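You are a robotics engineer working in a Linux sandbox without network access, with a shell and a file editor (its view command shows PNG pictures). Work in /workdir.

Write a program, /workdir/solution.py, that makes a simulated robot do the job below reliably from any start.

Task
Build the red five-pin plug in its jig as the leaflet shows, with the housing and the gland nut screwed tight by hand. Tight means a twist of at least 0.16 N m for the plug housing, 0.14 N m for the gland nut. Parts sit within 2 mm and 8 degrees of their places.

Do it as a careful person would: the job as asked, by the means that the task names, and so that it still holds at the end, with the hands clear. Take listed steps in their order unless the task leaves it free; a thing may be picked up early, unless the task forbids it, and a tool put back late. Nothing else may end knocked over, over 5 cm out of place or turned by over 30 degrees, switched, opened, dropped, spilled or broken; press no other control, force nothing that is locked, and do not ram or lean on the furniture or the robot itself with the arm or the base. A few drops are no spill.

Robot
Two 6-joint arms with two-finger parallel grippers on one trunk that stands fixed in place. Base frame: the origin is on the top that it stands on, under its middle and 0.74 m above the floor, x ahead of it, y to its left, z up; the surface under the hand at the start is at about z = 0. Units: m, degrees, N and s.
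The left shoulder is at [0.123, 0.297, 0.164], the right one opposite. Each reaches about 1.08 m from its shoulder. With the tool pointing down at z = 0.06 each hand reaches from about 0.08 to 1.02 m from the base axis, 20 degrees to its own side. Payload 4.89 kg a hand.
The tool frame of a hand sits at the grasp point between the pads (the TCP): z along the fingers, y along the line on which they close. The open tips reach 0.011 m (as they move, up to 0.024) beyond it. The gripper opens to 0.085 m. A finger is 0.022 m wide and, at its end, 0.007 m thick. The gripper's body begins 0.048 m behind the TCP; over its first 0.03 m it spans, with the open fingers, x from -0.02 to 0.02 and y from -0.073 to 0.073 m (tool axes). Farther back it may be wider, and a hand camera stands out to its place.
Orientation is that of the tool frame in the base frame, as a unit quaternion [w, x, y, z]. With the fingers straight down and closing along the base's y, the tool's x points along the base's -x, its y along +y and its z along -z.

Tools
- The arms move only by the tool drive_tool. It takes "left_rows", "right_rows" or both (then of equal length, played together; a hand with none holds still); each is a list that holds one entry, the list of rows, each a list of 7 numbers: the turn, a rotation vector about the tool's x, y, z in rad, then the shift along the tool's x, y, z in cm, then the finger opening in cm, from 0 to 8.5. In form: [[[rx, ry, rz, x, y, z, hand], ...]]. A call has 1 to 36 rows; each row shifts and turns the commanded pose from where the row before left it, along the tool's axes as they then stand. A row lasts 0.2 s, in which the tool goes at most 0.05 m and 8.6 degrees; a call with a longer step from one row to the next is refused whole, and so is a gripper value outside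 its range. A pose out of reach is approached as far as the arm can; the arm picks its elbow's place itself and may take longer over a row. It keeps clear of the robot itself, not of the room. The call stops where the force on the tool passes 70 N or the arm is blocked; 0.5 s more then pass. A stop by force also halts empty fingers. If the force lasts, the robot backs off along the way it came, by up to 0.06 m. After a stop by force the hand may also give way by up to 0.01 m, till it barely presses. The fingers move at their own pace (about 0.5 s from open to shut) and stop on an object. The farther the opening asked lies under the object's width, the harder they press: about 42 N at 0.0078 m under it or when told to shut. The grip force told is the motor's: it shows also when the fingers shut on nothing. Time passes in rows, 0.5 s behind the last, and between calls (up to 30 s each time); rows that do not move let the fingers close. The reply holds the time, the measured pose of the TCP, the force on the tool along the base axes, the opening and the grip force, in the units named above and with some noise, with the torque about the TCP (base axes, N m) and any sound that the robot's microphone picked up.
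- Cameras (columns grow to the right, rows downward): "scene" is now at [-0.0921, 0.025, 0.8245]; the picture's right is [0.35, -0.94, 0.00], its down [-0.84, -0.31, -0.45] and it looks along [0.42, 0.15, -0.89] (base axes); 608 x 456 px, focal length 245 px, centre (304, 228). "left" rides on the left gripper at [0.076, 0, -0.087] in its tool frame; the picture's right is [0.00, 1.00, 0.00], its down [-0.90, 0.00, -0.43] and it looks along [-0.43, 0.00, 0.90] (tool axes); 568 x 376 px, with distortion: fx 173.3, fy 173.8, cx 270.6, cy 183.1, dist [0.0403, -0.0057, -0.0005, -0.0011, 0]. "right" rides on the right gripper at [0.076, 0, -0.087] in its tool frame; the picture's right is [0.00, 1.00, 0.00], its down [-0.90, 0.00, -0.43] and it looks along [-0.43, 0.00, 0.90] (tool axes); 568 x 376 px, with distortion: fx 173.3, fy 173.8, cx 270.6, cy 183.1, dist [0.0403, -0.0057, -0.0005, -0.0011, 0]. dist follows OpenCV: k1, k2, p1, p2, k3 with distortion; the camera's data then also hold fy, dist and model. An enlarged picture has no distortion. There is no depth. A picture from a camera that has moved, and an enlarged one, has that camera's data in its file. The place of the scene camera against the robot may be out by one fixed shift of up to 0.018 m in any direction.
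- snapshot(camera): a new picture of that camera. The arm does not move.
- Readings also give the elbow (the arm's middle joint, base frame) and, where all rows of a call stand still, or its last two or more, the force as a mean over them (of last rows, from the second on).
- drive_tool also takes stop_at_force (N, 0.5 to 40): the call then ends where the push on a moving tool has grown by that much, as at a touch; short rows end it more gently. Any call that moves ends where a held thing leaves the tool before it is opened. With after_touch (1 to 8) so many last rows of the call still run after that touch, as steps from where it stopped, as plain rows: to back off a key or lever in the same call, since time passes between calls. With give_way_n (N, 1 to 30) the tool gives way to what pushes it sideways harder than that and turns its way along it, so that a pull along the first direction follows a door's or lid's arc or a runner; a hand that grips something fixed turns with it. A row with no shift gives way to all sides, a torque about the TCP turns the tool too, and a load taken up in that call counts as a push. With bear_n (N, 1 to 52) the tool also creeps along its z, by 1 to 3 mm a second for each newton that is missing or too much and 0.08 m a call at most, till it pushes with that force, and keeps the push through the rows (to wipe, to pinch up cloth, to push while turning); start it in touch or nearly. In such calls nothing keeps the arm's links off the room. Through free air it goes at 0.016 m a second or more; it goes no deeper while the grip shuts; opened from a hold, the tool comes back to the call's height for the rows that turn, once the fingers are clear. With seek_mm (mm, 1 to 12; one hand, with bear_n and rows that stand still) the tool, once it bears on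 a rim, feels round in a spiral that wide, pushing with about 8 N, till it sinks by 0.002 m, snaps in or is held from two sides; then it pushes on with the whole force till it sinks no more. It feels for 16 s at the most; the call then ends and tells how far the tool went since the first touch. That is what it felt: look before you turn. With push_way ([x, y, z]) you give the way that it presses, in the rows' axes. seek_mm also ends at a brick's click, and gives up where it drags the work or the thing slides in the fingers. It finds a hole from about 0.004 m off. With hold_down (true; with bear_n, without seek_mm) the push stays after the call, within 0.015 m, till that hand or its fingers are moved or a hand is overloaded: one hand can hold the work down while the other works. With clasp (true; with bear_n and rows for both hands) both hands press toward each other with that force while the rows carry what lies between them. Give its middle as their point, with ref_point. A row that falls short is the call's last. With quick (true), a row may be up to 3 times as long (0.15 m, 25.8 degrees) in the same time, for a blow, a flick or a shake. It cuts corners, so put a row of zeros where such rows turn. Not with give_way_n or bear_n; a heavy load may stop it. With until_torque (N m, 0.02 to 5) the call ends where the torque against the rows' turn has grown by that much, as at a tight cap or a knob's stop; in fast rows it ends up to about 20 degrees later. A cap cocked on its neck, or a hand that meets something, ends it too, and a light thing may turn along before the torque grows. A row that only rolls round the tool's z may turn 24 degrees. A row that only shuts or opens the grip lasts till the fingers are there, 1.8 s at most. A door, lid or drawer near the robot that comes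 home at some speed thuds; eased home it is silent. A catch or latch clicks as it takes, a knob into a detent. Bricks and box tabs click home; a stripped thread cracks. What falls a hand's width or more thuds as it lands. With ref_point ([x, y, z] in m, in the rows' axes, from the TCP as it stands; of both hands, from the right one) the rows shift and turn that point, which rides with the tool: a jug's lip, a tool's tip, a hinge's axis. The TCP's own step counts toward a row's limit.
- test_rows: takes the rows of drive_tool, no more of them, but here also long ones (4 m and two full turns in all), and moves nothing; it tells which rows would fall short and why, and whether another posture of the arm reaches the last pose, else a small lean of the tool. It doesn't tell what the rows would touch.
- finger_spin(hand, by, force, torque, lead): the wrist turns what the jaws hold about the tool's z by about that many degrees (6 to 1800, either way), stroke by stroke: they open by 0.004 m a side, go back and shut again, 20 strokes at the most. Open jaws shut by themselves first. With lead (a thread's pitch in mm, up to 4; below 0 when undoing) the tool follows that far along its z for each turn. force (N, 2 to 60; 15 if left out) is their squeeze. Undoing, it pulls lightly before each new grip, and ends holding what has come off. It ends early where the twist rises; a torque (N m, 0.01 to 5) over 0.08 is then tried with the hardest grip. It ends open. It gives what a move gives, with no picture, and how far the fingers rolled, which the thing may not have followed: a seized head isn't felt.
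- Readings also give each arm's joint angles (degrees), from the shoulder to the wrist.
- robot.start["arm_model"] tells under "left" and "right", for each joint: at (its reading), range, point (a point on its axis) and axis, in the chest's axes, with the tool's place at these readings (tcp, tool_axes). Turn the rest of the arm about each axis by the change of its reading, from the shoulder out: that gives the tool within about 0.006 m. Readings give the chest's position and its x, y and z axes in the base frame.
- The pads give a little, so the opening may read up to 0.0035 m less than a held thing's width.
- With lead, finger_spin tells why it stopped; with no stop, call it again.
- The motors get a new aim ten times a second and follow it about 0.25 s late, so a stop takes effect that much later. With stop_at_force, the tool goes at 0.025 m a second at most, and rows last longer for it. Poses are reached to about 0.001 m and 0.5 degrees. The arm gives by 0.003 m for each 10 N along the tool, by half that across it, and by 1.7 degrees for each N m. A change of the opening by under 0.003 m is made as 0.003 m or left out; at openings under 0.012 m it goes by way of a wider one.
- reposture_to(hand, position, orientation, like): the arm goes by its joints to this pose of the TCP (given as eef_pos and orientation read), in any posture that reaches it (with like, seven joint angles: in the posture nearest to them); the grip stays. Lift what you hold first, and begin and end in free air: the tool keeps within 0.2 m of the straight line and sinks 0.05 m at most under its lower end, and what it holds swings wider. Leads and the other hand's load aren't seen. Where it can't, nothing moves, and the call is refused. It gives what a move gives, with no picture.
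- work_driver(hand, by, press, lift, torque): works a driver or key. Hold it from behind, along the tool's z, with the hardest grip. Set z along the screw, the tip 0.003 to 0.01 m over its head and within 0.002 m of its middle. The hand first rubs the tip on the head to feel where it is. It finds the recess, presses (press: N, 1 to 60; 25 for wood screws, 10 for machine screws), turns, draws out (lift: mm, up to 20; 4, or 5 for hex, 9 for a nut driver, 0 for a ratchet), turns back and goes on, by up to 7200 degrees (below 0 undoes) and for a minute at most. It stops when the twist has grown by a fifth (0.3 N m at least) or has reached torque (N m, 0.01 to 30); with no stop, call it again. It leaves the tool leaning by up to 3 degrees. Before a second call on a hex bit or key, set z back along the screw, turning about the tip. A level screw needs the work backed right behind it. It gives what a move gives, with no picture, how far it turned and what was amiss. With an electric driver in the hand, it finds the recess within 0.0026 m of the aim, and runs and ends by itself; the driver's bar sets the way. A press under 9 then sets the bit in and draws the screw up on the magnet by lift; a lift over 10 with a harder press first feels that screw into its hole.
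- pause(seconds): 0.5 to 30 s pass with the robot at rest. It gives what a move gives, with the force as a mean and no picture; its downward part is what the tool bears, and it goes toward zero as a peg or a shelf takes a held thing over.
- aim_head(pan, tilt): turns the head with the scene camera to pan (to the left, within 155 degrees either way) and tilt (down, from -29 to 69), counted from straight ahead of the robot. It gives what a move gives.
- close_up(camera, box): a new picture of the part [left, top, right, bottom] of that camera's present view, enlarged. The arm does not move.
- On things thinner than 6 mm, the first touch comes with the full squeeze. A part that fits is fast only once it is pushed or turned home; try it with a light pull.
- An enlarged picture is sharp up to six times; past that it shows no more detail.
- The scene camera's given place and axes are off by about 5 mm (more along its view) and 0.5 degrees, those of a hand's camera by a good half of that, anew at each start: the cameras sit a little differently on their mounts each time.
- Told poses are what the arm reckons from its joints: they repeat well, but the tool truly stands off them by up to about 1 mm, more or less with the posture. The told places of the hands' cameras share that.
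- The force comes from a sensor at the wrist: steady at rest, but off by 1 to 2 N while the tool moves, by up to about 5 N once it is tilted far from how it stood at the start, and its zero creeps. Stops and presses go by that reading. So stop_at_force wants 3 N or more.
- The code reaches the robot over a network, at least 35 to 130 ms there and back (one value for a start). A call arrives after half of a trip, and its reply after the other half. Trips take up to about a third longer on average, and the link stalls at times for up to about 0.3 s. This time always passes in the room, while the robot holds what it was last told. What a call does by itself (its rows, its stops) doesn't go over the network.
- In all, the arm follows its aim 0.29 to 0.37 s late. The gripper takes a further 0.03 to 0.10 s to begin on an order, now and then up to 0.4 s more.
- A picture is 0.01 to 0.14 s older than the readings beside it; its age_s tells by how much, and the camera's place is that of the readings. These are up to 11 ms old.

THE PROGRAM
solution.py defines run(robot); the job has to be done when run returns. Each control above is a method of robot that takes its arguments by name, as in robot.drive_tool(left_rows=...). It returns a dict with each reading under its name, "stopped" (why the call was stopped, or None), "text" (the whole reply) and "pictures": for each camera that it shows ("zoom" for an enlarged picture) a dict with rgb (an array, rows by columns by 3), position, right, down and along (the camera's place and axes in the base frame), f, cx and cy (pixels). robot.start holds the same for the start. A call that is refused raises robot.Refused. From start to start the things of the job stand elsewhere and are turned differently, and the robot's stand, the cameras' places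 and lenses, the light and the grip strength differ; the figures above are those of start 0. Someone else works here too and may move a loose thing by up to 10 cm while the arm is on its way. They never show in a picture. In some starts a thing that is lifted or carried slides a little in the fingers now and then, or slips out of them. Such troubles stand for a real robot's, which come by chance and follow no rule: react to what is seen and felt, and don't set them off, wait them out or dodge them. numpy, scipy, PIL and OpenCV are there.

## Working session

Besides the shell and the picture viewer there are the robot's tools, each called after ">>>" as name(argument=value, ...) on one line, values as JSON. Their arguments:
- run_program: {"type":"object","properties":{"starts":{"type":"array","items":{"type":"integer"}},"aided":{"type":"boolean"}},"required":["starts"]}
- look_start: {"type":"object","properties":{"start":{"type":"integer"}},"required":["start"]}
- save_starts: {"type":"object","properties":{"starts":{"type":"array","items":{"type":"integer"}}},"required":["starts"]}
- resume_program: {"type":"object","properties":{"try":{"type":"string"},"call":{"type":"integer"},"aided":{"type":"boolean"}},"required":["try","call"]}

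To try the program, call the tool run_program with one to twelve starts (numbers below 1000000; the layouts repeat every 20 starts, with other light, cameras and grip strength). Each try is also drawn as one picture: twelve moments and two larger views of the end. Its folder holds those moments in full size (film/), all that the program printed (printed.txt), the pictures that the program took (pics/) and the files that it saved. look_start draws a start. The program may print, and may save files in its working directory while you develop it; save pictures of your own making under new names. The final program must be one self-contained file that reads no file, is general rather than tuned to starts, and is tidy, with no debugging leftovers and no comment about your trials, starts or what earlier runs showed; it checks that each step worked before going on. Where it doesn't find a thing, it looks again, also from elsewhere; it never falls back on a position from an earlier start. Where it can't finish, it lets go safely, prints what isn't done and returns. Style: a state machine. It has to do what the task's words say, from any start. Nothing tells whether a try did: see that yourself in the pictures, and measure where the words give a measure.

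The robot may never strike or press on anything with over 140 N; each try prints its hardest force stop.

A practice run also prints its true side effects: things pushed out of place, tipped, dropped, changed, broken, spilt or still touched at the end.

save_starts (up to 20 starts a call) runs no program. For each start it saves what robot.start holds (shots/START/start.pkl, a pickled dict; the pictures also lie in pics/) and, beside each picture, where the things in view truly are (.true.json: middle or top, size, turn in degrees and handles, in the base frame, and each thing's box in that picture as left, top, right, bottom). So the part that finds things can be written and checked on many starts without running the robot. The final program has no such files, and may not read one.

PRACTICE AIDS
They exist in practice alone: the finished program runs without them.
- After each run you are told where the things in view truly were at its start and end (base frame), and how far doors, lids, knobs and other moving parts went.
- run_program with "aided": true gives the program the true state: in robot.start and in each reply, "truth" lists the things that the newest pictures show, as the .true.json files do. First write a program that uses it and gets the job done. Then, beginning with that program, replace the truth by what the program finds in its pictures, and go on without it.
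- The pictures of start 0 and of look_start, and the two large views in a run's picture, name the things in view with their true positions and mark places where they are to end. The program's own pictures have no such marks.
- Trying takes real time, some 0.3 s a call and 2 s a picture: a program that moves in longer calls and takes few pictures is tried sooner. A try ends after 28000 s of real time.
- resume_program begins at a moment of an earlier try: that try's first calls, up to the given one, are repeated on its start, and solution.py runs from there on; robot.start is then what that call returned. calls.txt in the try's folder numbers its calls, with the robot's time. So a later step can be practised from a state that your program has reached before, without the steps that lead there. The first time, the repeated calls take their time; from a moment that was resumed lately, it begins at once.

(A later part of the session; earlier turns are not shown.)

```bash
cd /workdir; cat mk.sh r.sh; wc -l src/*; cat src/a_base.py src/b_shapes.py
```

```text
#!/bin/sh
cd /workdir; cat src/[a-f]_*.py > final.py; if [ "$1" = final ]; then cp final.py solution.py; else cat final.py dev/hook.py $1 > solution.py; fi; python3 -m py_compile solution.py && wc -l final.py
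#!/bin/sh
# r.sh RUN CALL [state] [extra.py]: build for resume
cd /workdir; st=None; [ -n "$3" ] && [ "$3" != - ] && st="'$3'"
printf "RESUME = ('/workdir/runs/$1/s%03d.pkl', $st)\n" $2 > dev/_r.py; ./mk.sh "dev/_r.py $4"
  142 src/a_base.py
  164 src/b_shapes.py
  359 src/c_vision.py
  165 src/d_arm.py
  123 src/e_bench.py
  683 src/f_job.py
 1636 total
"""Builds the five-pin plug in its jig, with both arms and their hand cameras.

Lengths are in mm, angles in degrees, poses are 4x4 matrices in the base frame.
A part's frame has its origin in the middle of its foot, z along its axis and
x toward its key or its big hole.
"""
from collections import namedtuple
from dataclasses import dataclass
from itertools import product

import cv2
import numpy as np
from scipy.optimize import least_squares
from scipy.spatial.distance import cdist
from scipy.spatial.transform import Rotation

# ---------------------------------------------------------------- geometry

UP = np.array([0.0, 0.0, 1.0])
FINGERS_DOWN = np.diag([-1.0, 1.0, -1.0, 1.0])


def pose(position=(0, 0, 0), rotation=None):
    result = np.eye(4)
    result[:3, 3] = position
    if rotation is not None:
        result[:3, :3] = rotation
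    return result


def shift(x=0.0, y=0.0, z=0.0):
    return pose((x, y, z))


def turn(x=0.0, y=0.0, z=0.0):
    return pose(rotation=Rotation.from_rotvec([x, y, z], degrees=True).as_matrix())


def nudge(values):
    """The pose made of three shifts and a rotation vector."""
    return shift(*values[:3]) @ turn(*values[3:])


def inverse(frame):
    return np.linalg.inv(frame)


def apply(frame, points):
    return np.asarray(points, float) @ frame[:3, :3].T + frame[:3, 3]


def origin(frame):
    return frame[:3, 3].copy()


def rotation_vector(frame):
    return Rotation.from_matrix(frame[:3, :3]).as_rotvec(degrees=True)


def wrap(angle):
    return (angle + 180.0) % 360.0 - 180.0


def unit(vectors):
    return vectors / (np.linalg.norm(vectors, axis=-1, keepdims=True) + 1e-9)


def bearing(vector):
    return np.degrees(np.arctan2(vector[1], vector[0]))


def heading(tool):
    """The turn of a hand about the vertical; 0 when it closes along the base's y."""
    return wrap(bearing(tool[:3, 1]) - 90.0)


def tilt(frame):
    return np.degrees(np.arccos(np.clip(frame[2, 2], -1, 1)))


def standing(x, y, z, yaw=0.0):
    return shift(x, y, z) @ turn(z=yaw)


def pointing_down(x, y, z, yaw=0.0):
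    return standing(x, y, z, yaw) @ FINGERS_DOWN


def between(start, end, share, spin=None):
    """A pose on the way from one hand pose to another, turning by `spin` about the vertical."""
    yaw = heading(start)
    spin = heading(end) - yaw if spin is None else spin
    lean = turn(z=-yaw) @ pose(rotation=start[:3, :3])
    tip = rotation_vector(inverse(lean) @ turn(z=-heading(end)) @ end)
    place = origin(start) + share * (origin(end) - origin(start))
    return standing(*place, yaw + share * spin) @ lean @ turn(*(share * tip))


def at_height(frame, height):
    return shift(z=height - frame[2, 3]) @ frame


def finger_reach(gap):
    """How far the fingertips stand beyond the TCP; they swing on an arc."""
    return np.sqrt(57.5 ** 2 - (gap / 2 - 5.7) ** 2) - 33.0


def pads(gap, along, depth):
    """A hand that points down, with the origin `along` from the middle of its pads and `depth` from their tips."""
    return shift(-along, 0, finger_reach(gap) - depth) @ FINGERS_DOWN


def hand_boxes(gap):
    """Fingers, links, body, camera and wrist as opposite corners of boxes in the tool frame."""
    tip, half = finger_reach(gap), gap / 2
    finger = np.array([[(-11, half, tip - 14), (11, half + 7.5, tip)],
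                       [(-8, half, tip - 14), (8, half + 13, tip - 4.5)],
                       [(-12, half, tip - 34), (12, half + 17, tip - 14)],
                       [(-20, half, -48), (20, half + 32, tip - 34)]])
    body = [[(-30, -75, -100), (30, 75, -46)], [(30, -25, -130), (102, 25, -72)], [(-48, -48, -340), (48, 48, -100)]]
    return np.sort(np.concatenate([finger, finger * [1, -1, 1], body]), axis=1)


def lowest(tool, gap):
    """The height of a hand's lowest corner, with 5 mm to spare under its body."""
    boxes = hand_boxes(gap)
    heights = tool[2, 3] + (boxes * tool[2, :3]).min(axis=1).sum(axis=1)
    return min(heights[:-3].min(), heights[-3:].min() - 5)


def clearance(tool, gap, points):
    """How far a hand keeps from the nearest of the points."""
    boxes = hand_boxes(gap)
    local = apply(inverse(tool), points)[:, None]
    outside = np.maximum(np.maximum(boxes[:, 0] - local, local - boxes[:, 1]), 0)
    return np.sqrt((outside ** 2).sum(axis=2).min(initial=1e6))


class Trouble(Exception):
    """A step cannot be finished."""


# ---------------------------------------------------------------- shapes

NOTHING, MAT, BLUE, ORANGE, RED, BRASS, DARK, LIGHT, GLEAM, SHADE = range(10)
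HOLE_CIRCLE = 13.25
HOLE_SPOTS = HOLE_CIRCLE * np.array([[np.cos(a), np.sin(a)] for a in np.radians(72.0 * np.arange(5))])


def circle(radius, height, count=48, middle=(0.0, 0.0)):
    """Points on a level circle, and the tangents there."""
    angles = np.linspace(0, 2 * np.pi, count, endpoint=False)
    outward = np.c_[np.cos(angles), np.sin(angles), np.zeros(count)]
    return radius * outward + [*middle, height], np.cross(UP, outward)


def line(start, end, spacing=1.5):
    """Points on a straight line, and the tangents there."""
    start, end = np.asarray(start, float), np.asarray(end, float)
    count = max(2, int(np.linalg.norm(end - start) / spacing))
    shares = (np.arange(count)[:, None] + 0.5) / count
    return start + shares * (end - start), np.tile(unit(end - start), (count, 1))


class Shape:
    """A turned part: its outside and its bore as (radius, height) from the foot up.

    `holes` are the radii of the five pin holes, `lines` further straight edges,
    and `top` is (height, colour) where the upper end has a colour of its own.
    `side` is the tilt at which it rests when it has fallen over; a `reversible`
    one is the same either way up.
    """

    SECTOR = 72

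    def __init__(self, name, colour, outside, bore=(), holes=(), lines=(), top=None, side=90, reversible=False):
        self.name, self.colour, self.top, self.side, self.reversible = name, colour, top, side, reversible
        self.outside, self.bore = np.array(outside, float), np.array(bore, float).reshape(-1, 2)
        self.holes = list(zip(HOLE_SPOTS, holes))
        self.radius, self.height = self.outside.max(axis=0)
        self.middle = UP * (self.outside[0, 1] + self.height) / 2
        self.waist = self.outside[self.outside[:, 0] > self.radius - 0.3][[0, -1], 1]
        self.keyed = bool(holes or lines)
        self.plain = Shape(name, colour, outside, bore, top=top) if self.keyed else self
        rims = [(r, z, (0, 0)) for r, z in (*self.outside, *self.bore)]
        under = self.bore[:, 1].max(initial=0.8)
        for middle, radius in self.holes:
            rims += [(radius, self.height - 0.8, middle), (radius + 0.75, self.height, middle), (radius, under, middle)]
        spacing = np.clip(self.radius / 12, 0.8, 2.5)
        edges = [circle(r, z, int(max(16, 2 * np.pi * r / spacing)), middle) for r, z, middle in rims]
        edges += [line(*ends) for ends in lines]
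        self.points, self.tangents = (np.vstack(column) for column in zip(*edges))
        levels = np.linspace(0, self.height, int(self.height / 5) + 2)
        wall = [circle(np.interp(z, *self.outside.T[::-1]), z, int(self.radius) + 8)[0] for z in levels]
        lid = [circle(r, self.height, int(1.5 * r) + 2)[0] for r in np.arange(3, self.outside[-1, 0] - 2, 4)]
        self.shell = np.vstack(wall + lid if self.height > 10 else wall)

    def contains(self, points, skin=0.25):
        x, y, z = np.moveaxis(points, -1, 0)
        distance = np.hypot(x, y)
        inside = (z > skin) & (z < self.height - skin)
        for level in (z - skin, z + skin):
            inside &= distance < np.interp(level, self.outside[:, 1], self.outside[:, 0]) - skin / 2
            if len(self.bore):
                inside &= distance > np.interp(level, self.bore[:, 1], self.bore[:, 0]) + skin / 2
        for middle, radius in self.holes:
            inside &= np.hypot(x - middle[0], y - middle[1]) > radius + skin + np.maximum(0, z - self.height + 0.8)
        return inside

    def edges(self, eye):
        """Points and tangents of all edges, with the outlines of the walls as seen from `eye`."""
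        edges = [(self.points, self.tangents)]
        for (r0, z0), (r1, z1) in zip(self.outside, self.outside[1:]):
            if z1 - z0 < 4:
                continue
            cosine = (r0 + (r1 - r0) / (z1 - z0) * (eye[2] - z0)) / max(np.hypot(*eye[:2]), 1e-6)
            if abs(cosine) < 0.95:
                for angle in np.radians(bearing(eye)) + np.array([-1, 1]) * np.arccos(cosine):
                    c, s = np.cos(angle), np.sin(angle)
                    edges.append(line((r0 * c, r0 * s, z0), (r1 * c, r1 * s, z1), 2.0))
        return (np.vstack(column) for column in zip(*edges))

    def sections(self):
        """Convex pieces as (points, colour), from the foot up."""
        for (r0, z0), (r1, z1) in zip(self.outside, self.outside[1:]):
            colour = self.top[1] if self.top and z0 >= self.top[0] else self.colour
            yield np.vstack([circle(r0, z0, 20)[0], circle(r1, z1, 20)[0]]), colour

    def resting(self, slope):
        """Its pose on a floor, tilted by `slope` about y, with its middle over the origin."""
        frame = turn(y=slope) @ shift(*-self.middle)
        return shift(z=-apply(frame, self.points)[:, 2].min()) @ frame

    def attitudes(self):
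        """Turns that sample all the ways in which it may have fallen."""
        return [turn(z=yaw) @ turn(y=slope) for slope in range(0, 91 if self.reversible else 181, 30)
                for yaw in np.linspace(0, 360, max(1, round(12 * np.sin(np.radians(slope)))), endpoint=False)]

    def openings(self):
        """For each through hole, the circles that one has to look through."""
        if len(self.bore):
            yield [circle(r, z, 20)[0] for r, z in self.bore]
        for middle, radius in self.holes:
            yield [circle(radius, z, 12, middle)[0] for z in (0, self.height)]


class Jig(Shape):
    """The jig; its frame is that of the shroud seated in it."""

    SECTOR = 90
    PLATE = 52.0
    FLOOR = 12.0
    SLOT = 4.1

    def __init__(self):
        self.corners = self.PLATE * np.array([[1, 1, 0], [-1, 1, 0], [-1, -1, 0], [1, -1, 0]]) - 0.8 * UP
        sides = [(0.93 * a + 0.07 * b, 0.07 * a + 0.93 * b) for a, b in zip(self.corners, np.roll(self.corners, 1, 0))]
        slot = [((30, y, z), (37, y, z)) for y in (-self.SLOT, self.SLOT) for z in (0, 13)]
        super().__init__("jig", LIGHT, [(38, 0), (38, 13), (37, 14)], [(28.5, 0), (28.5, 13), (29.5, 14)],
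                         lines=sides + slot)
        x, y = self.points[:, :2].T
        keep = (x < 0) | (x > 40) | (np.abs(y) > self.SLOT - 0.1)
        self.points, self.tangents = self.points[keep], self.tangents[keep]
        plate = [(x, y, -2) for x, y in product(np.linspace(-self.PLATE, self.PLATE, 14), repeat=2)]
        self.shell = np.vstack([self.shell, self.points[::2], plate])

    def contains(self, points, skin=0.25):
        return super().contains(points, skin) & ((points[..., 0] < 0) | (np.abs(points[..., 1]) > self.SLOT + skin))

    def sections(self):
        yield np.vstack([self.corners, self.corners - 6 * UP]), LIGHT

    def openings(self):
        return []


class Pin(Shape):
    """A pin; in its holder only the head shows well, and only the end of that looks like brass."""

    def __init__(self, name, head, shaft, bore):
        top, bore = [(head, 49), (head, 65.8), (head - 1.15, 67)], [(0, 56.5), (bore, 56.5), (bore, 67)]
        super().__init__(name, BRASS, [(shaft - 1.0, 0), (shaft, 2), (shaft, 49), *top], bore, side=88)
        self.plain = Shape(name, BRASS, top, bore)
        self.end = Shape(name, GLEAM, [(head, 66), (head, 67)])

    def attitudes(self):
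        lying, leaning = product((70, 88, 106), range(0, 360, 8)), product((25, 48, 130, 155), range(0, 360, 20))
        return [turn(z=yaw) @ turn(y=slope) for slope, yaw in (*lying, *leaning)]


LABEL = [((x, -4.3, 53), (x, 4.3, 53)) for x in (19.3, 22.3)]
JIG = Jig()
SHROUD = Shape("shroud", RED, [(28, 0), (28, 36.2), (27.3, 37), (24.6, 37), (24.8, 51.8), (23.7, 53)],
               [(25.2, 0), (25.2, 35), (0, 35)], holes=(4.0, 2.95, 2.95, 2.95, 2.95), lines=LABEL, top=(37, LIGHT), side=102)
GASKET = Shape("gasket", DARK, [(28.5, 1.8), (28.5, 5.5)], [(24.95, 1.8), (24.95, 5.5)], reversible=True)
EARTH_PIN = Pin("earth pin", 5.55, 3.5, 3.5)
THIN_PIN = Pin("thin pin", 4.35, 2.5, 2.3)
RETAINER = Shape("retainer", DARK, [(22, 0), (22.6, 0.8), (22.6, 10.2), (22, 11)], holes=(6.25, 5.1, 5.1, 5.1, 5.1),
                 reversible=True)
HOUSING = Shape("housing", RED, [(28.4, 0), (28.4, 31.2), (17.4, 52), (17.4, 54.5), (14.2, 56), (14.2, 62), (13.5, 63)],
                [(25, 0), (25, 30), (6.8, 50.6), (6.8, 54.5), (10.75, 54.5), (10.75, 62.2), (11.6, 63)], side=115)
SEAL = Shape("cable seal", DARK, [(10.3, 0.6), (10.3, 17.1), (9.8, 18)], [(5.45, 1), (5.45, 17), (6.7, 18)], reversible=True)
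RING = Shape("clamp ring", LIGHT, [(13.2, 0.5), (13.1, 12)], [(10.7, 0.6), (10.6, 11.3), (11.4, 12)], reversible=True)
NUT = Shape("gland nut", LIGHT, [(18.5, 0.4), (18.4, 22), (15.6, 25)], [(14.2, 0), (14.2, 20.8), (6.95, 20.8), (6.95, 25)])
```

```bash
cd /workdir; cat src/c_vision.py
```

```text
# ---------------------------------------------------------------- vision

CAMERA = shift(76.0, 0.0, -86.3) @ turn(y=-25.46) @ turn(z=90.0)
Sighting = namedtuple("Sighting", "score shape frame")


class View:
    """An undistorted picture of a hand camera, with the hand's pose when it was taken."""

    def __init__(self, picture, tcp, gap, mount):
        self.rgb = cv2.GaussianBlur(picture["rgb"].astype(np.float32), (0, 0), 0.8)
        self.size = np.array(self.rgb.shape[1::-1])
        self.focal = picture["f"]
        self.middle = np.array([picture["cx"], picture["cy"]]) - 0.5
        axes = np.array([picture["right"], picture["down"], picture["along"]]).T
        self.tool = pose(tcp, Rotation.from_matrix(axes @ CAMERA[:3, :3].T).as_matrix())
        self.hand = hand_boxes(gap)[:-2]
        self.set_mount(mount)
        self.colours = self.name_colours()
        for box in self.hand:
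            self.fill(self.colours, apply(self.tool, np.maximum(list(product(*box.T)), [-99, -99, -60])), NOTHING)

    def set_mount(self, mount):
        self.camera = self.tool @ CAMERA @ nudge(mount)
        self.eye = origin(self.camera)

    def name_colours(self):
        red, green, blue = np.moveaxis(np.log(self.rgb + 4), -1, 0)
        warm, cool, level = red - green, blue - green, np.log(self.rgb.max(axis=2) + 4)
        colours = np.select(
            [(warm > 0.5) & (cool > 0.03 - 0.38 * warm), warm > 0.42, (warm > -0.12) & (cool < -0.36),
             cool > 0.24, warm < -0.2], [RED, ORANGE, BRASS, BLUE, MAT], NOTHING).astype(np.uint8)
        gain = np.array([0, 0, 0.45, 0.7, 0.42, 0.7])
        plain = colours == NOTHING
        mat_level = np.median((level - gain[colours])[~plain]) if not plain.all() else np.log(110)
        colours[plain] = np.where(level[plain] < mat_level - 0.15, DARK, LIGHT)
        colours[plain & (warm < -0.11) & (cool < 0.03) & (abs(level - mat_level - 0.2) < 0.35)] = MAT
        colours[(level < mat_level - 1.0) | (colours == BLUE) & (level < mat_level - 0.05) & (cool < 0.48)] = DARK
        return colours

    def project(self, points):
        local = (points - self.eye) @ self.camera[:3, :3]
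        return self.focal * local[..., :2] / np.maximum(local[..., 2:], 1.0) + self.middle

    def ray(self, pixels):
        pixels = (np.asarray(pixels, float) - self.middle) / self.focal
        return np.concatenate([pixels, np.ones_like(pixels[..., :1])], axis=-1) @ self.camera[:3, :3].T

    def on_level(self, pixels, height):
        ray = self.ray(pixels)
        return self.eye + ray * (height - self.eye[2]) / np.minimum(ray[..., 2:], -1e-3)

    def scale(self, point):
        """Pixels per mm at a point."""
        return self.focal / max((point - self.eye) @ self.camera[:3, 2], 1.0)

    def in_picture(self, points):
        pixels = self.project(points)
        return ((pixels > 2) & (pixels < self.size - 3)).all(axis=-1)

    def colours_at(self, points):
        """The colour seen toward each point; NOTHING where it is out of the picture or seen too flatly."""
        pixels = np.clip(np.round(self.project(points)), 0, self.size - 1).astype(int)
        steep = unit(self.eye - points)[..., 2] > 0.55
        return np.where(self.in_picture(points) & steep, self.colours[pixels[..., 1], pixels[..., 0]], NOTHING)

    def fill(self, image, points, value):
        corners = np.clip(self.project(points), -4000, 4000)
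        cv2.fillConvexPoly(image, cv2.convexHull(np.round(corners * 8).astype(np.int32)), value, shift=3)
        return image

    def hand_hides(self, points):
        eye = apply(inverse(self.tool), self.eye)
        rays = (apply(inverse(self.tool), points) - eye)[:, None, None] + 1e-9
        crossings = (self.hand - eye) / rays
        enters, leaves = crossings.min(axis=2).max(axis=2), crossings.max(axis=2).min(axis=2)
        return ((enters < leaves) & (enters > 0) & (enters < 1)).any(axis=1)

    def sees(self, points, blockers=()):
        """Which points lie in the picture, hidden neither by the hand nor by (shape, pose) blockers."""
        seen = self.in_picture(points) & ~self.hand_hides(points)
        steps = np.r_[np.arange(0.5, 6, 0.7), np.arange(6, 90, 2.0)]
        for shape, frame in blockers:
            local, eye = apply(inverse(frame), points[seen]), apply(inverse(frame), self.eye)
            seen[seen] = ~shape.contains(local[:, None] + steps[:, None] * unit(eye - local)[:, None]).any(axis=1)
        return seen


class Edges:
    """The picture's edges that lie near the edges of a shape, searched across these."""

    def __init__(self, view, shape, frame, reach, blockers=()):
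        points, tangents = shape.edges(apply(inverse(frame), view.eye))
        world = apply(frame, points)
        seen = view.sees(world, [(shape, frame), *blockers])
        self.view, self.points, self.scale = view, points[seen], view.scale(world.mean(axis=0))
        self.pixels = view.project(world[seen])
        along = unit(view.project(apply(frame, self.points + 0.05 * tangents[seen])) - self.pixels)
        self.across = along[:, ::-1] * [1, -1]
        self.offsets = self.strengths = np.zeros((0, 5))
        if seen.any():
            self.find_peaks(along, reach * self.scale + 3)

    def find_peaks(self, along, reach):
        steps = np.arange(-np.ceil(reach), np.ceil(reach) + 0.1, 0.5)
        profile = 0
        for aside in (-1.2, 0, 1.2):
            grid = (self.pixels + aside * along)[:, None] + steps[:, None] * self.across[:, None]
            profile += cv2.remap(self.view.rgb, grid.astype(np.float32), None, cv2.INTER_CUBIC,
                                 borderMode=cv2.BORDER_REPLICATE) / 3
        slope = np.linalg.norm(profile[:, 3:] - profile[:, :-3], axis=2) / 1.5
        before, here, after = slope[:, :-2], slope[:, 1:-1], slope[:, 2:]
        peaks = np.where((here >= before) & (here > after), here, 0)
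        offsets = steps[1:-4] + 0.75 + 0.25 * (before - after) / np.minimum(before - 2 * here + after, -1e-6)
        best = np.argsort(-peaks, axis=1)[:, :5]
        peaks = np.take_along_axis(peaks, best, 1)
        self.offsets = np.where(peaks > 0, np.take_along_axis(offsets, best, 1), 1e3)
        self.strengths = peaks ** 2 / (peaks ** 2 + 25)

    def moved(self, frame):
        """How far, in pixels, each edge point goes across its edge with the shape in `frame`."""
        return ((self.view.project(apply(frame, self.points)) - self.pixels) * self.across).sum(axis=1)

    def match(self, moved, slack):
        """For each point, the best edge near it: how well it fits and where it lies."""
        width = max(0.8, slack * self.scale)
        fit = self.strengths * np.exp(-0.5 * ((moved[..., None] - self.offsets) / width) ** 2)
        if moved.ndim > 1:
            return fit.max(axis=-1), None
        rows, best = np.arange(len(moved)), fit.argmax(axis=1)
        return fit[rows, best], self.offsets[rows, best]


def fit_pose(views, shape, frame, freedom, blockers=(), pivot=None, tries=1500):
    """Fits a shape's edges to pictures. Returns its pose and the share of its edges found.

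    `freedom` tells how far it may shift along and turn about the axes of `pivot`, which
    are the base's axes at the shape's middle unless given.
    """
    freedom = np.asarray(freedom, float)
    pivot = shift(*apply(frame, shape.middle)) if pivot is None else pivot
    rest, free = inverse(pivot) @ frame, np.flatnonzero(freedom)
    basis = np.eye(6)[free] * freedom
    random = np.random.default_rng(0)
    values, support = np.zeros(len(free)), 0.0

    def placed(values):
        return pivot @ nudge(values @ basis) @ rest

    arm = np.linalg.norm(apply(rest, shape.points), axis=1).mean()
    span = np.linalg.norm(freedom[:3]) + np.radians(np.linalg.norm(freedom[3:])) * arm
    for share in (1.0, 0.35, 0.12, 0.0):
        found = [Edges(view, shape, placed(values), min(share * span, 8) + 0.5, blockers) for view in views]
        found = [edges for edges in found if len(edges.points) > 8]
        if not found:
            return frame, 0.0
        slopes = [np.array([edges.moved(placed(values + 0.01 * axis)) for axis in np.eye(len(free))]) * 100
                  for edges in found]
        slack = np.clip(share * span / 8, 0.15, 0.7)
        change = np.zeros(len(free))
        if share:
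            trials = random.uniform(-share, share, (tries, len(free))) * random.uniform(0.3, 1, (tries, 1)) ** 0.5
            trials[0] = 0
            scores = 0
            for edges, slope in zip(found, slopes):
                some = random.permutation(len(edges.points))[:250]
                width = max(0.8, slack * edges.scale)
                apart = ((trials @ slope[:, some])[..., None] - edges.offsets[some]) / width
                scores += (edges.strengths[some] / (1 + apart ** 2)).max(axis=-1).sum(axis=1)
            change = trials[np.argmax(scores)]
        for _ in range(5):
            normal, pull = np.eye(len(free)) * 4.0, -4.0 * values
            for edges, slope in zip(found, slopes):
                weights, offsets = edges.match(change @ slope, slack)
                weights = weights / max(1.0, 0.25 * edges.scale) ** 2
                normal += (slope * weights) @ slope.T
                pull += (slope * weights) @ offsets
            change = np.linalg.solve(normal, pull)
        values = values + change
        support = np.concatenate([edges.match(change @ slope, 0.2)[0] for edges, slope in zip(found, slopes)]).mean()
    return placed(values), float(support)


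def best_turn(view, shape, frame, step):
    """Turns a keyed shape about its axis, in steps, to where its edges lie best on those of the picture."""
    def strength(turned):
        edges = Edges(view, shape, turned, 0.3)
        return edges.match(np.zeros(len(edges.points)), 0.25)[0].sum() / max(len(edges.points), 1)

    return max((frame @ turn(z=angle) for angle in np.arange(0, 360 if step == shape.SECTOR else shape.SECTOR, step)),
               key=strength)


def measure(view, shape, frame, reach):
    """Fits a resting shape that is within `reach` of `frame`, however it is turned about its axis."""
    frame, support = fit_pose([view], shape.plain, frame, [reach, reach, 0, 0, 0, 0], tries=500)
    if shape.keyed and tilt(frame) < 10:
        for step in (4, shape.SECTOR):
            frame, support = fit_pose([view], shape, best_turn(view, shape, frame, step), [1, 1, 0, 0, 0, 4], tries=300)
    return frame, support


def paint(view, shape, frame):
    """The colours that a shape would show in a picture."""
    image = np.zeros(view.size[::-1], np.uint8)
    sections, eye = list(shape.sections()), apply(inverse(frame), view.eye)
    for points, colour in sections if eye[2] > shape.height / 2 else sections[::-1]:
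        view.fill(image, apply(frame, points), colour)
    if eye[2] < 0 and len(shape.bore):
        view.fill(image, apply(frame, circle(*shape.bore[0], 20)[0]), SHADE)
    for rims in shape.openings():
        image[np.all([view.fill(np.zeros_like(image), apply(frame, rim), 1) for rim in rims], axis=0)] = NOTHING
    return image


def looks_like(colours, colour):
    """Brass that gleams may look light."""
    return np.isin(colours, (BRASS, LIGHT)) if colour == GLEAM else colours == colour


def match_colours(view, shape, frame, reach=0):
    """How well the colours in and around a shape's outline fit, at best within `reach` pixels; and where."""
    image = paint(view, shape, frame)
    band = int(np.clip(np.ceil(2.5 * view.scale(origin(frame))), 3, 15))
    left, top, width, height = cv2.boundingRect(image)
    if min(width, height) < 3:
        return 0.0, np.zeros(2)
    pad = band + reach
    image = np.pad(image[top:top + height, left:left + width], band)
    seen = np.pad(view.colours, pad)[top:top + height + 2 * pad, left:left + width + 2 * pad]
    body = (image > 0).astype(np.uint8)
    around = (cv2.dilate(body, np.ones((2 * band + 1,) * 2)) - cv2.dilate(body, np.ones((3, 3)))).astype(np.float32)
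    score, telling = 0, image[(image > 0) & (image != SHADE)]
    for colour in np.unique(telling):
        weights = (image == colour) / len(telling) - (colour == shape.colour) * around / around.sum()
        score += cv2.matchTemplate(looks_like(seen, colour).astype(np.float32), weights.astype(np.float32), cv2.TM_CCORR)
    _, best, _, place = cv2.minMaxLoc(score)
    return best, np.array(place) - reach


def spot(view, shape, rest, least=0.35):
    """Places where a shape shows in a picture, resting as `rest` does at the base's origin: (score, pose)."""
    middle = apply(rest, shape.middle)
    cell = int(max(20, 1.5 * shape.radius * view.scale(view.on_level(view.size / 2, middle[2]))))
    found = []
    for row in range(0, view.size[1], cell):
        for column in range(0, view.size[0], cell):
            patch = view.colours[row:row + cell, column:column + cell]
            if looks_like(patch, shape.colour).sum() < 12:
                continue
            pixel = np.array([column, row]) + np.array(patch.shape[::-1]) / 2
            for reach in (cell // 2 + 4, 4):
                score, offset = match_colours(view, shape, shift(*(view.on_level(pixel, middle[2]) - middle)) @ rest, reach)
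                pixel = pixel + offset
                if score < 0.7 * least:
                    break
            if score >= least:
                found.append((score, shift(*(view.on_level(pixel, middle[2]) - middle)) @ rest))
    return distinct(found, shape.radius)


def best_first(found):
    return sorted(found, key=lambda finding: -finding[0])


def distinct(found, apart):
    """The best of (score, pose) findings that lie close together, best first."""
    kept = []
    for score, frame in best_first(found):
        if all(np.linalg.norm(origin(frame)[:2] - origin(other)[:2]) > apart for _, other in kept):
            kept.append((score, frame))
    return kept


def patches(view, shape, known):
    """Patches of a shape's colour and size that none of the known (shape, pose) accounts for: (middle, breadth)."""
    expected = np.zeros_like(view.colours)
    for other, frame in known:
        image = paint(view, other, frame)
        expected[image > 0] = image[image > 0]
    mask = np.uint8(view.colours == shape.colour) > cv2.dilate(np.uint8(expected == shape.colour), np.ones((7, 7)))
    _, _, stats, middles = cv2.connectedComponentsWithStats(cv2.morphologyEx(np.uint8(mask), cv2.MORPH_OPEN, np.ones((2, 2))))
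    scale = view.scale(view.on_level(view.size / 2, 0))
    return [(middle, max(width, height) / scale) for middle, (_, _, width, height, area) in zip(middles[1:], stats[1:])
            if 0.35 < area / (shape.radius * shape.height * scale ** 2) < 20]


def meeting_point(views, pixels, near):
    """Where the rays through the pixels meet; a single ray is cut at the height of `near`."""
    normal, pull = 1e-3 * np.outer(UP, UP), 1e-3 * near * UP
    for view, pixel in zip(views, pixels):
        ray = unit(view.ray(pixel))
        across = np.eye(3) - np.outer(ray, ray)
        normal, pull = normal + across, pull + across @ view.eye
    return np.linalg.solve(normal, pull)


def match_attitude(views, shape, attitude, near, reach):
    """Where a shape in one attitude shows its colours best, with its middle within `reach` of a point: (score, pose)."""
    middle, rest = near, attitude @ shift(*-shape.middle)
    for within in (reach, 1.5):
        scores, offsets = zip(*(match_colours(view, shape, shift(*middle) @ rest, round(within * view.scale(near)))
                                for view in views))
        middle = meeting_point(views, [view.project(middle) + offset for view, offset in zip(views, offsets)], near)
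    return np.mean(scores), shift(*middle) @ rest


def match_fallen(views, shape, near, reach):
    """The ways a shape may lie with its middle within `reach` of a point, by its colours: (score, pose), best first."""
    body = shape.plain if shape.keyed else shape
    return best_first(match_attitude(views, body, attitude, near, reach) for attitude in shape.attitudes())


def fit_fallen(views, shape, near, blockers):
    """Finds from several sides how a shape lies near a point, in whatever attitude."""
    body = shape.plain if shape.keyed else shape

    def refit(frame):
        frame, support = fit_pose(views, body, frame, [2, 2, 3, 15, 15, 15], blockers, tries=600)
        return 2 * support + np.mean([match_colours(view, body, frame)[0] for view in views]), frame

    def neighbours(frame):
        attitude, middle = pose(rotation=frame[:3, :3]), apply(frame, shape.middle)
        return best_first(match_attitude(views, body, attitude @ turn(*swing), middle, 8) for swing in circle(10, 0, 8)[0])

    fits = best_first(refit(frame) for _, frame in match_fallen(views, shape, near, 25)[:16])
    for count in (4, 2, 1):
        fits = best_first(best_first([fit, refit(fit[1]), refit(neighbours(fit[1])[0][1])])[0] for fit in fits[:count])
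    score, frame = fits[0]
    if shape.reversible and tilt(frame) > 90:
        frame = frame @ shift(*2 * shape.middle) @ turn(x=180)
    return Sighting(score, shape, frame)


def calibrate(views, jig):
    """Finds how a camera sits on its mount from pictures of the jig. Returns mount, jig and the misfit."""
    frames = [fit_pose([view], JIG, fit_pose([view], JIG, jig, [8, 8, 0, 0, 0, 3])[0], [2, 2, 4, 0, 0, 1])[0]
              for view in views]
    values = np.zeros(10)

    def jig_at(values):
        return shift(*values[6:9]) @ jig @ turn(z=values[9])

    def misfits(values):
        result = []
        for view, edges, (weights, offsets) in zip(views, found, matches):
            view.set_mount(values[:6])
            result.append(((edges.moved(jig_at(values)) - offsets) / edges.scale)[weights > 0.3])
        return np.concatenate([*result, values[:3] * 0.05, values[3:6] * 0.3, values[8:9]])

    for slack in (0.4, 0.3, 0.2):
        found = [Edges(view, JIG, frame, 1.0) for view, frame in zip(views, frames)]
        matches = [edges.match(np.zeros(len(edges.points)), slack) for edges in found]
        values = least_squares(misfits, values, loss="soft_l1", f_scale=0.1).x
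        misfit = np.median(np.abs(misfits(values)))
        frames = [jig_at(values)] * len(views)
    return values[:6], frames[0], misfit
```

```bash
cd /workdir; cat src/d_arm.py src/e_bench.py
```

```text
# ---------------------------------------------------------------- arms


class Arm:
    """One arm with its gripper and its camera."""

    KEEP_OFF = 275.0        # from its own foot, on the way
    GIRTH = 70.0            # round the middles of the wrist's housings

    def __init__(self, robot, side):
        self.robot, self.side = robot, side
        self.sign = 1 if side == "left" else -1
        self.reply = robot.start
        self.lens = robot.start["pictures"][side]
        self.foot = 1000 * np.array(robot.start["arm_model"][side]["point"][0][:2])
        self.mount, self.jig, self.wall = np.zeros(6), None, np.inf
        self.opening = min(85.0, self.gap)
        self.aim = self.winding = None
        self.accept_pose()

    def reading(self, name):
        return np.asarray(self.reply[f"{self.side}_{name}"], float)

    @property
    def tool(self):
        w, x, y, z = self.reading("orientation")
        return pose(self.reading("eef_pos") * 1000, Rotation.from_quat([x, y, z, w]).as_matrix())

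    @property
    def gap(self):
        return float(self.reading("finger_gap")) * 1000

    @property
    def yaw(self):
        """The commanded heading, counted on as far as the wrist is wound."""
        return self.winding + wrap(heading(self.aim) - self.winding)

    def miss(self, target):
        """How far the hand stands off a pose, counting a degree as 1.6 mm."""
        error = inverse(target) @ self.tool
        return max(np.linalg.norm(origin(error)), 1.6 * np.linalg.norm(rotation_vector(error)))

    def accept_pose(self):
        """Takes the measured pose as the commanded one, with the wrist's winding."""
        self.aim = self.tool
        joints = self.reading("joint angles")
        self.winding = self.sign * (joints[-1] - joints[0])

    def wrist(self, tool):
        """The middles of the wrist's three housings."""
        last = apply(tool, -242 * UP)
        away = last[:2] - self.foot
        offset = np.degrees(np.arcsin(min(134 / np.linalg.norm(away), 1)))
        across = turn(z=bearing(away) + self.sign * offset)[:3, 1]
        second = last + 100 * unit(np.cross(across, tool[:3, 2]))
        return np.array([last, second, second + self.sign * 127 * across])

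    def room(self, tool, gap, points):
        """How far the hand and the wrist keep from the points, and the wrist from the work top."""
        wrist = self.wrist(tool)
        return min(clearance(tool, gap, points), cdist(wrist, points).min(initial=wrist[:, 2].min()) - self.GIRTH)

    def rows_to(self, target, step, swing):
        """Rows along a straight line that never wind the wrist through its stop."""
        start, yaw = self.aim, self.yaw
        spin = heading(target) - yaw
        spin = wrap(spin) if abs(wrap(spin)) < 3 else spin
        tip = np.linalg.norm(rotation_vector(inverse(turn(z=spin) @ start) @ target))
        count = int(np.ceil(max(np.linalg.norm(origin(target) - origin(start)) / step, (abs(spin) + tip) / swing, 1)))
        rows = []
        for share in np.arange(1, count + 1) / count:
            change = inverse(self.aim) @ between(start, target, share, spin)
            angles = np.round(np.radians(rotation_vector(change)), 3)
            travel = np.round(origin(change), 1)
            self.aim = self.aim @ shift(*travel) @ turn(*np.degrees(angles))
            rows.append([*map(float, angles), *map(float, travel / 10), self.opening / 10])
        self.winding = yaw + spin
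        return rows

    def way_round(self, start, end):
        """Poses from `start` to `end` that keep away from the arm's own foot."""
        poses = [between(start, end, share) for share in np.linspace(0, 1, 4)]
        aways = [origin(frame)[:2] - self.foot for frame in poses]
        pushes = [unit(away) * max(0.0, self.KEEP_OFF - np.linalg.norm(away)) for away in aways]
        return [start, *(shift(*push) @ frame for push, frame in zip(pushes, poses) if np.any(pushes)), end]

    def can_reach(self, targets):
        """Whether the hand can go through the poses, with the wrist clear of the wall behind the bench."""
        frames = [between(*ends, share) for ends in zip([self.aim, *targets], targets) for share in (0.25, 0.5, 0.75, 1)]
        if max(self.wrist(frame)[:, 0].max() for frame in frames) + self.GIRTH > self.wall:
            return False
        now = self.aim, self.winding
        rows = [row for target in targets for row in self.rows_to(target, 500, 120)]
        self.aim, self.winding = now
        return "fall short" not in self.robot.test_rows(**{f"{self.side}_rows": [rows]})["text"]

    def rest_rows(self, count):
        return [[0.0] * 6 + [self.opening / 10] for _ in range(count)]

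    def drive(self, rows, **options):
        for first in range(0, len(rows), 36):
            self.reply = self.robot.drive_tool(**{f"{self.side}_rows": [rows[first:first + 36]]}, **options)
            if self.reply["stopped"]:
                return False
        return True

    def move(self, *targets, opening=None, step=35.0, swing=8.0, settle=1):
        """Moves through the poses; tells whether the hand got to the last one."""
        if opening is not None:
            self.opening = float(np.clip(opening, 0, 85))
        rows = [row for target in targets for row in self.rows_to(target, step, swing)]
        if not self.drive(rows + self.rest_rows(settle)) or self.miss(self.aim) > 5:
            self.accept_pose()
            return False
        self.aim = between(self.aim, self.tool, 0.6, wrap(heading(self.tool) - heading(self.aim)))
        return True

    def move_exactly(self, target, **options):
        """Moves to a pose, and corrects what it misses by."""
        for _ in range(3):
            if not self.move(target, **options):
                return False
            if self.miss(target) < 0.8:
                break
        return True

    def feel(self, way, force, step=2.0):
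        """Moves by `way` until the hand meets something; tells whether it did."""
        start = self.aim
        if self.drive(self.rows_to(shift(*way) @ start, step, 8.0), stop_at_force=force):
            return False
        direction = unit(np.asarray(way, float))
        self.aim = shift(*(direction * (direction @ (origin(self.tool) - origin(start))))) @ start
        return True

    def grip(self, opening):
        self.opening = float(np.clip(opening, 0, 85))
        self.drive(self.rest_rows(1))
        return self.gap

    def seek(self, reach, force):
        """Feels round with the held part until it sinks in, and pushes it home."""
        self.drive(self.rest_rows(2), bear_n=force, seek_mm=reach, push_way=[*map(float, -self.aim[2, :3])])
        self.accept_pose()

    def spin(self, angle, lead, torque):
        """Screws the part between the fingers; tells why that stopped early, if it did."""
        self.reply = self.robot.finger_spin(hand=self.side, by=angle, force=15, torque=torque, lead=lead)
        self.accept_pose()
        return self.reply["stopped"] or ""

    def look(self, point, size):
        """An enlarged picture that shows `size` mm around a point."""
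        lens = self.lens
        x, y, depth = apply(inverse(self.tool @ CAMERA @ nudge(self.mount)), point)
        height, width = lens["rgb"].shape[:2]
        depth = max(depth, 30.0)
        half = np.array([width, height]) * np.clip(lens["f"] * size / depth / height, 1 / 6, 1) / 2
        middle = lens["f"] * np.array([x, y]) / depth + [lens["cx"], lens["cy"]]
        middle = np.clip(middle, half, [width, height] - half)
        box = [int(round(value)) for value in (*(middle - half), *(middle + half))]
        picture = self.robot.close_up(camera=self.side, box=box)["pictures"]["zoom"]
        return View(picture, origin(self.tool), self.gap, self.mount)


# ---------------------------------------------------------------- the bench


def apart(one, other):
    return np.linalg.norm(origin(one)[:2] - origin(other)[:2])


class Bench:
    """What the pictures have shown of the work top: trays, the leaflet and the loose parts."""

    CELL, RIM, TRAY_FLOOR, HOLDER = 2.5, 14.0, 4.0, 28.0
    STATION, WALL = 470.0, 425.0        # how far the station goes beside the jig, and behind it

    def __init__(self):
        x, y = np.mgrid[-50:800:self.CELL, -700:800:self.CELL]
        self.cells = np.dstack([x, y, np.zeros_like(x)])
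        self.floor = np.zeros(x.shape, np.uint8)
        self.depth = np.zeros(x.shape)
        self.rims = self.leaflet = np.zeros((0, 3))
        self.loose = []

    def record(self, view):
        """Maps the mat, the trays with their rims, and the leaflet that stands behind them."""
        low, high = (view.colours_at(self.cells + height * UP) for height in (0, self.RIM))
        self.floor[np.isin(low, (LIGHT, RED, DARK)) & (self.floor == NOTHING)] = LIGHT
        self.floor[np.isin(low, (BLUE, ORANGE)) & (low == high)] = BLUE
        self.floor[(low == MAT) | (high == MAT)] = MAT
        mat, tray = (cv2.morphologyEx(np.uint8(self.floor == kind), cv2.MORPH_OPEN, np.ones((3, 3))) for kind in (MAT, BLUE))
        self.rims = self.cells[tray & cv2.dilate(mat, np.ones((5, 5))) > 0] + self.RIM * UP
        paper = cv2.morphologyEx(np.uint8(self.floor == LIGHT), cv2.MORPH_CLOSE, np.ones((3, 3)))
        paper[self.cells[..., 0] < 300] = 0
        paper = cv2.morphologyEx(paper, cv2.MORPH_OPEN, np.ones((7, 61)), borderValue=0)
        self.depth = self.CELL * np.cumsum(np.maximum.accumulate(paper, axis=0), axis=0)
        depth = cv2.dilate(self.depth, np.ones((9, 13)))[::2, ::4]
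        self.leaflet = (self.cells[::2, ::4] + 2.75 * depth[..., None] * UP)[(depth > 0) & (depth < 105)]

    def under(self, layer, points):
        index = np.round((points - self.cells[0, 0])[..., :2] / self.CELL).astype(int)
        index = np.clip(index, 0, np.array(layer.shape) - 1)
        return layer[index[..., 0], index[..., 1]]

    def floor_height(self, shape, frame):
        around = self.under(self.floor, origin(frame) + circle(shape.radius + 4, 0)[0])
        return self.TRAY_FLOOR if (around == BLUE).sum() >= (around == MAT).sum() else 0.0

    def candidates(self, view, shape, jig):
        """Where a shape's colours show on this station's work top."""
        if isinstance(shape, Pin):
            found = [(score, frame) for score, frame in spot(view, shape.end, shift(z=self.TRAY_FLOOR))
                     if (self.under(self.floor, origin(frame) + circle(12, 0)[0]) == BLUE).mean() > 0.3]
        else:
            found = [(score, at_height(frame, self.floor_height(shape, frame))) for score, frame in spot(view, shape, shift(z=2))]
        return [(score, frame) for score, frame in found if apart(frame, jig) > 45 and self.covers(origin(frame), jig)][:7]

    def covers(self, point, jig):
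        """Whether a point is on this station, between the robot and the leaflet."""
        return point[0] > 50 and abs(point[1] - jig[1, 3]) < self.STATION and self.under(self.depth, point) < 5

    def leads(self, view, shape, assembly):
        """Points where a part may lie in any attitude, on the work top or on the assembly; the likeliest first."""
        jig, top = assembly[0][1], max(frame[2, 3] + other.height for other, frame in assembly)
        known = [(other, frame) for score, other, frame in self.loose if score > 1.8 and (other is not shape or isinstance(shape, Pin))]
        found = []
        for middle, breadth in patches(view, shape, assembly + known):
            low, high = (view.on_level(middle, height + min(shape.radius, shape.height / 2)) for height in (2, top))
            for point in (low, high) if apart(shift(*high), jig) < 35 else (low,):
                if self.covers(point, jig):
                    score, frame = match_fallen([view], shape, point, breadth / 3)[0]
                    found.append((score, shift(*apply(frame, shape.middle))))
        return [origin(frame) for score, frame in distinct(found, 8) if score > 0.45][:3]

    def free_spots(self, jig):
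        """The points of the mat near the jig that are farthest from everything else."""
        room = self.CELL * cv2.distanceTransform(np.uint8(self.floor == MAT), cv2.DIST_L2, 5)[::4, ::4]
        cells = self.cells[::4, ::4]
        near = (room > 45) & (cells[..., 0] > 100) & (np.abs(cells - origin(jig))[..., :2] < [200, 330]).all(axis=-1)
        spots = distinct([(free, shift(*cell)) for free, cell in zip(room[near], cells[near])], 60)
        return [origin(frame) for _, frame in spots[:12]]

    def survey(self, view, shapes, jig):
        """Brings the list of loose parts up to date from a picture; returns what it showed."""
        self.record(view)
        found = []
        for shape in shapes:
            for score, frame in self.candidates(view, shape, jig):
                frame, support = measure(view, shape, frame, 3.0)
                found.append(Sighting(score + 2 * support, shape, frame))
        unseen = [old for old in self.loose
                  if old.shape not in shapes or not view.sees(apply(old.frame, old.shape.shell)).all()]
        self.loose, shown, taken = [], [], np.zeros(view.colours.shape, bool)
        for new in sorted(unseen + found, key=lambda sighting: -sighting.score - 0.6 * np.log(sighting.shape.radius)):
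            if new.score < 1.5 or any(apart(new.frame, old.frame) < max(new.shape.radius, old.shape.radius)
                                       for old in self.loose):
                continue
            if any(new is other for other in found):
                body = paint(view, new.shape, new.frame) > 0
                if (body & taken).sum() > 0.5 * body.sum():
                    continue
                taken |= body
                shown.append(new)
            self.loose.append(new)
        return shown

    def forget(self, sighting):
        self.loose = [other for other in self.loose if other is not sighting]

    def account_for(self, shape, middle):
        """Drops the sightings that a fallen part explains: those in its place, and weak ones of its colour close by."""
        self.loose = [other for other in self.loose if apart(other.frame, middle) > other.shape.radius
                      + shape.height * (other.shape.colour == shape.colour and other.score < 1.75)]

    def ground(self, point, jig):
        """All that is not mat, away from a point: as high as the pin holder, and as the leaflet at the next stations."""
        cells, floor = self.cells[::5, ::5], self.floor[::5, ::5]
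        distance = np.linalg.norm((cells - point)[..., :2], axis=-1)
        cells = cells[(floor != MAT) & (floor != NOTHING) & (distance > 50) & (distance < 350)] + self.HOLDER * UP
        fence = product(range(0, 800, 25), jig[1, 3] + np.array([-1, 1]) * (self.STATION + 100), range(0, 250, 40))
        return np.vstack([cells, list(fence)])

    def obstacles(self):
        return np.vstack([self.rims, self.leaflet, *(apply(frame, shape.shell) for _, shape, frame in self.loose)])
```

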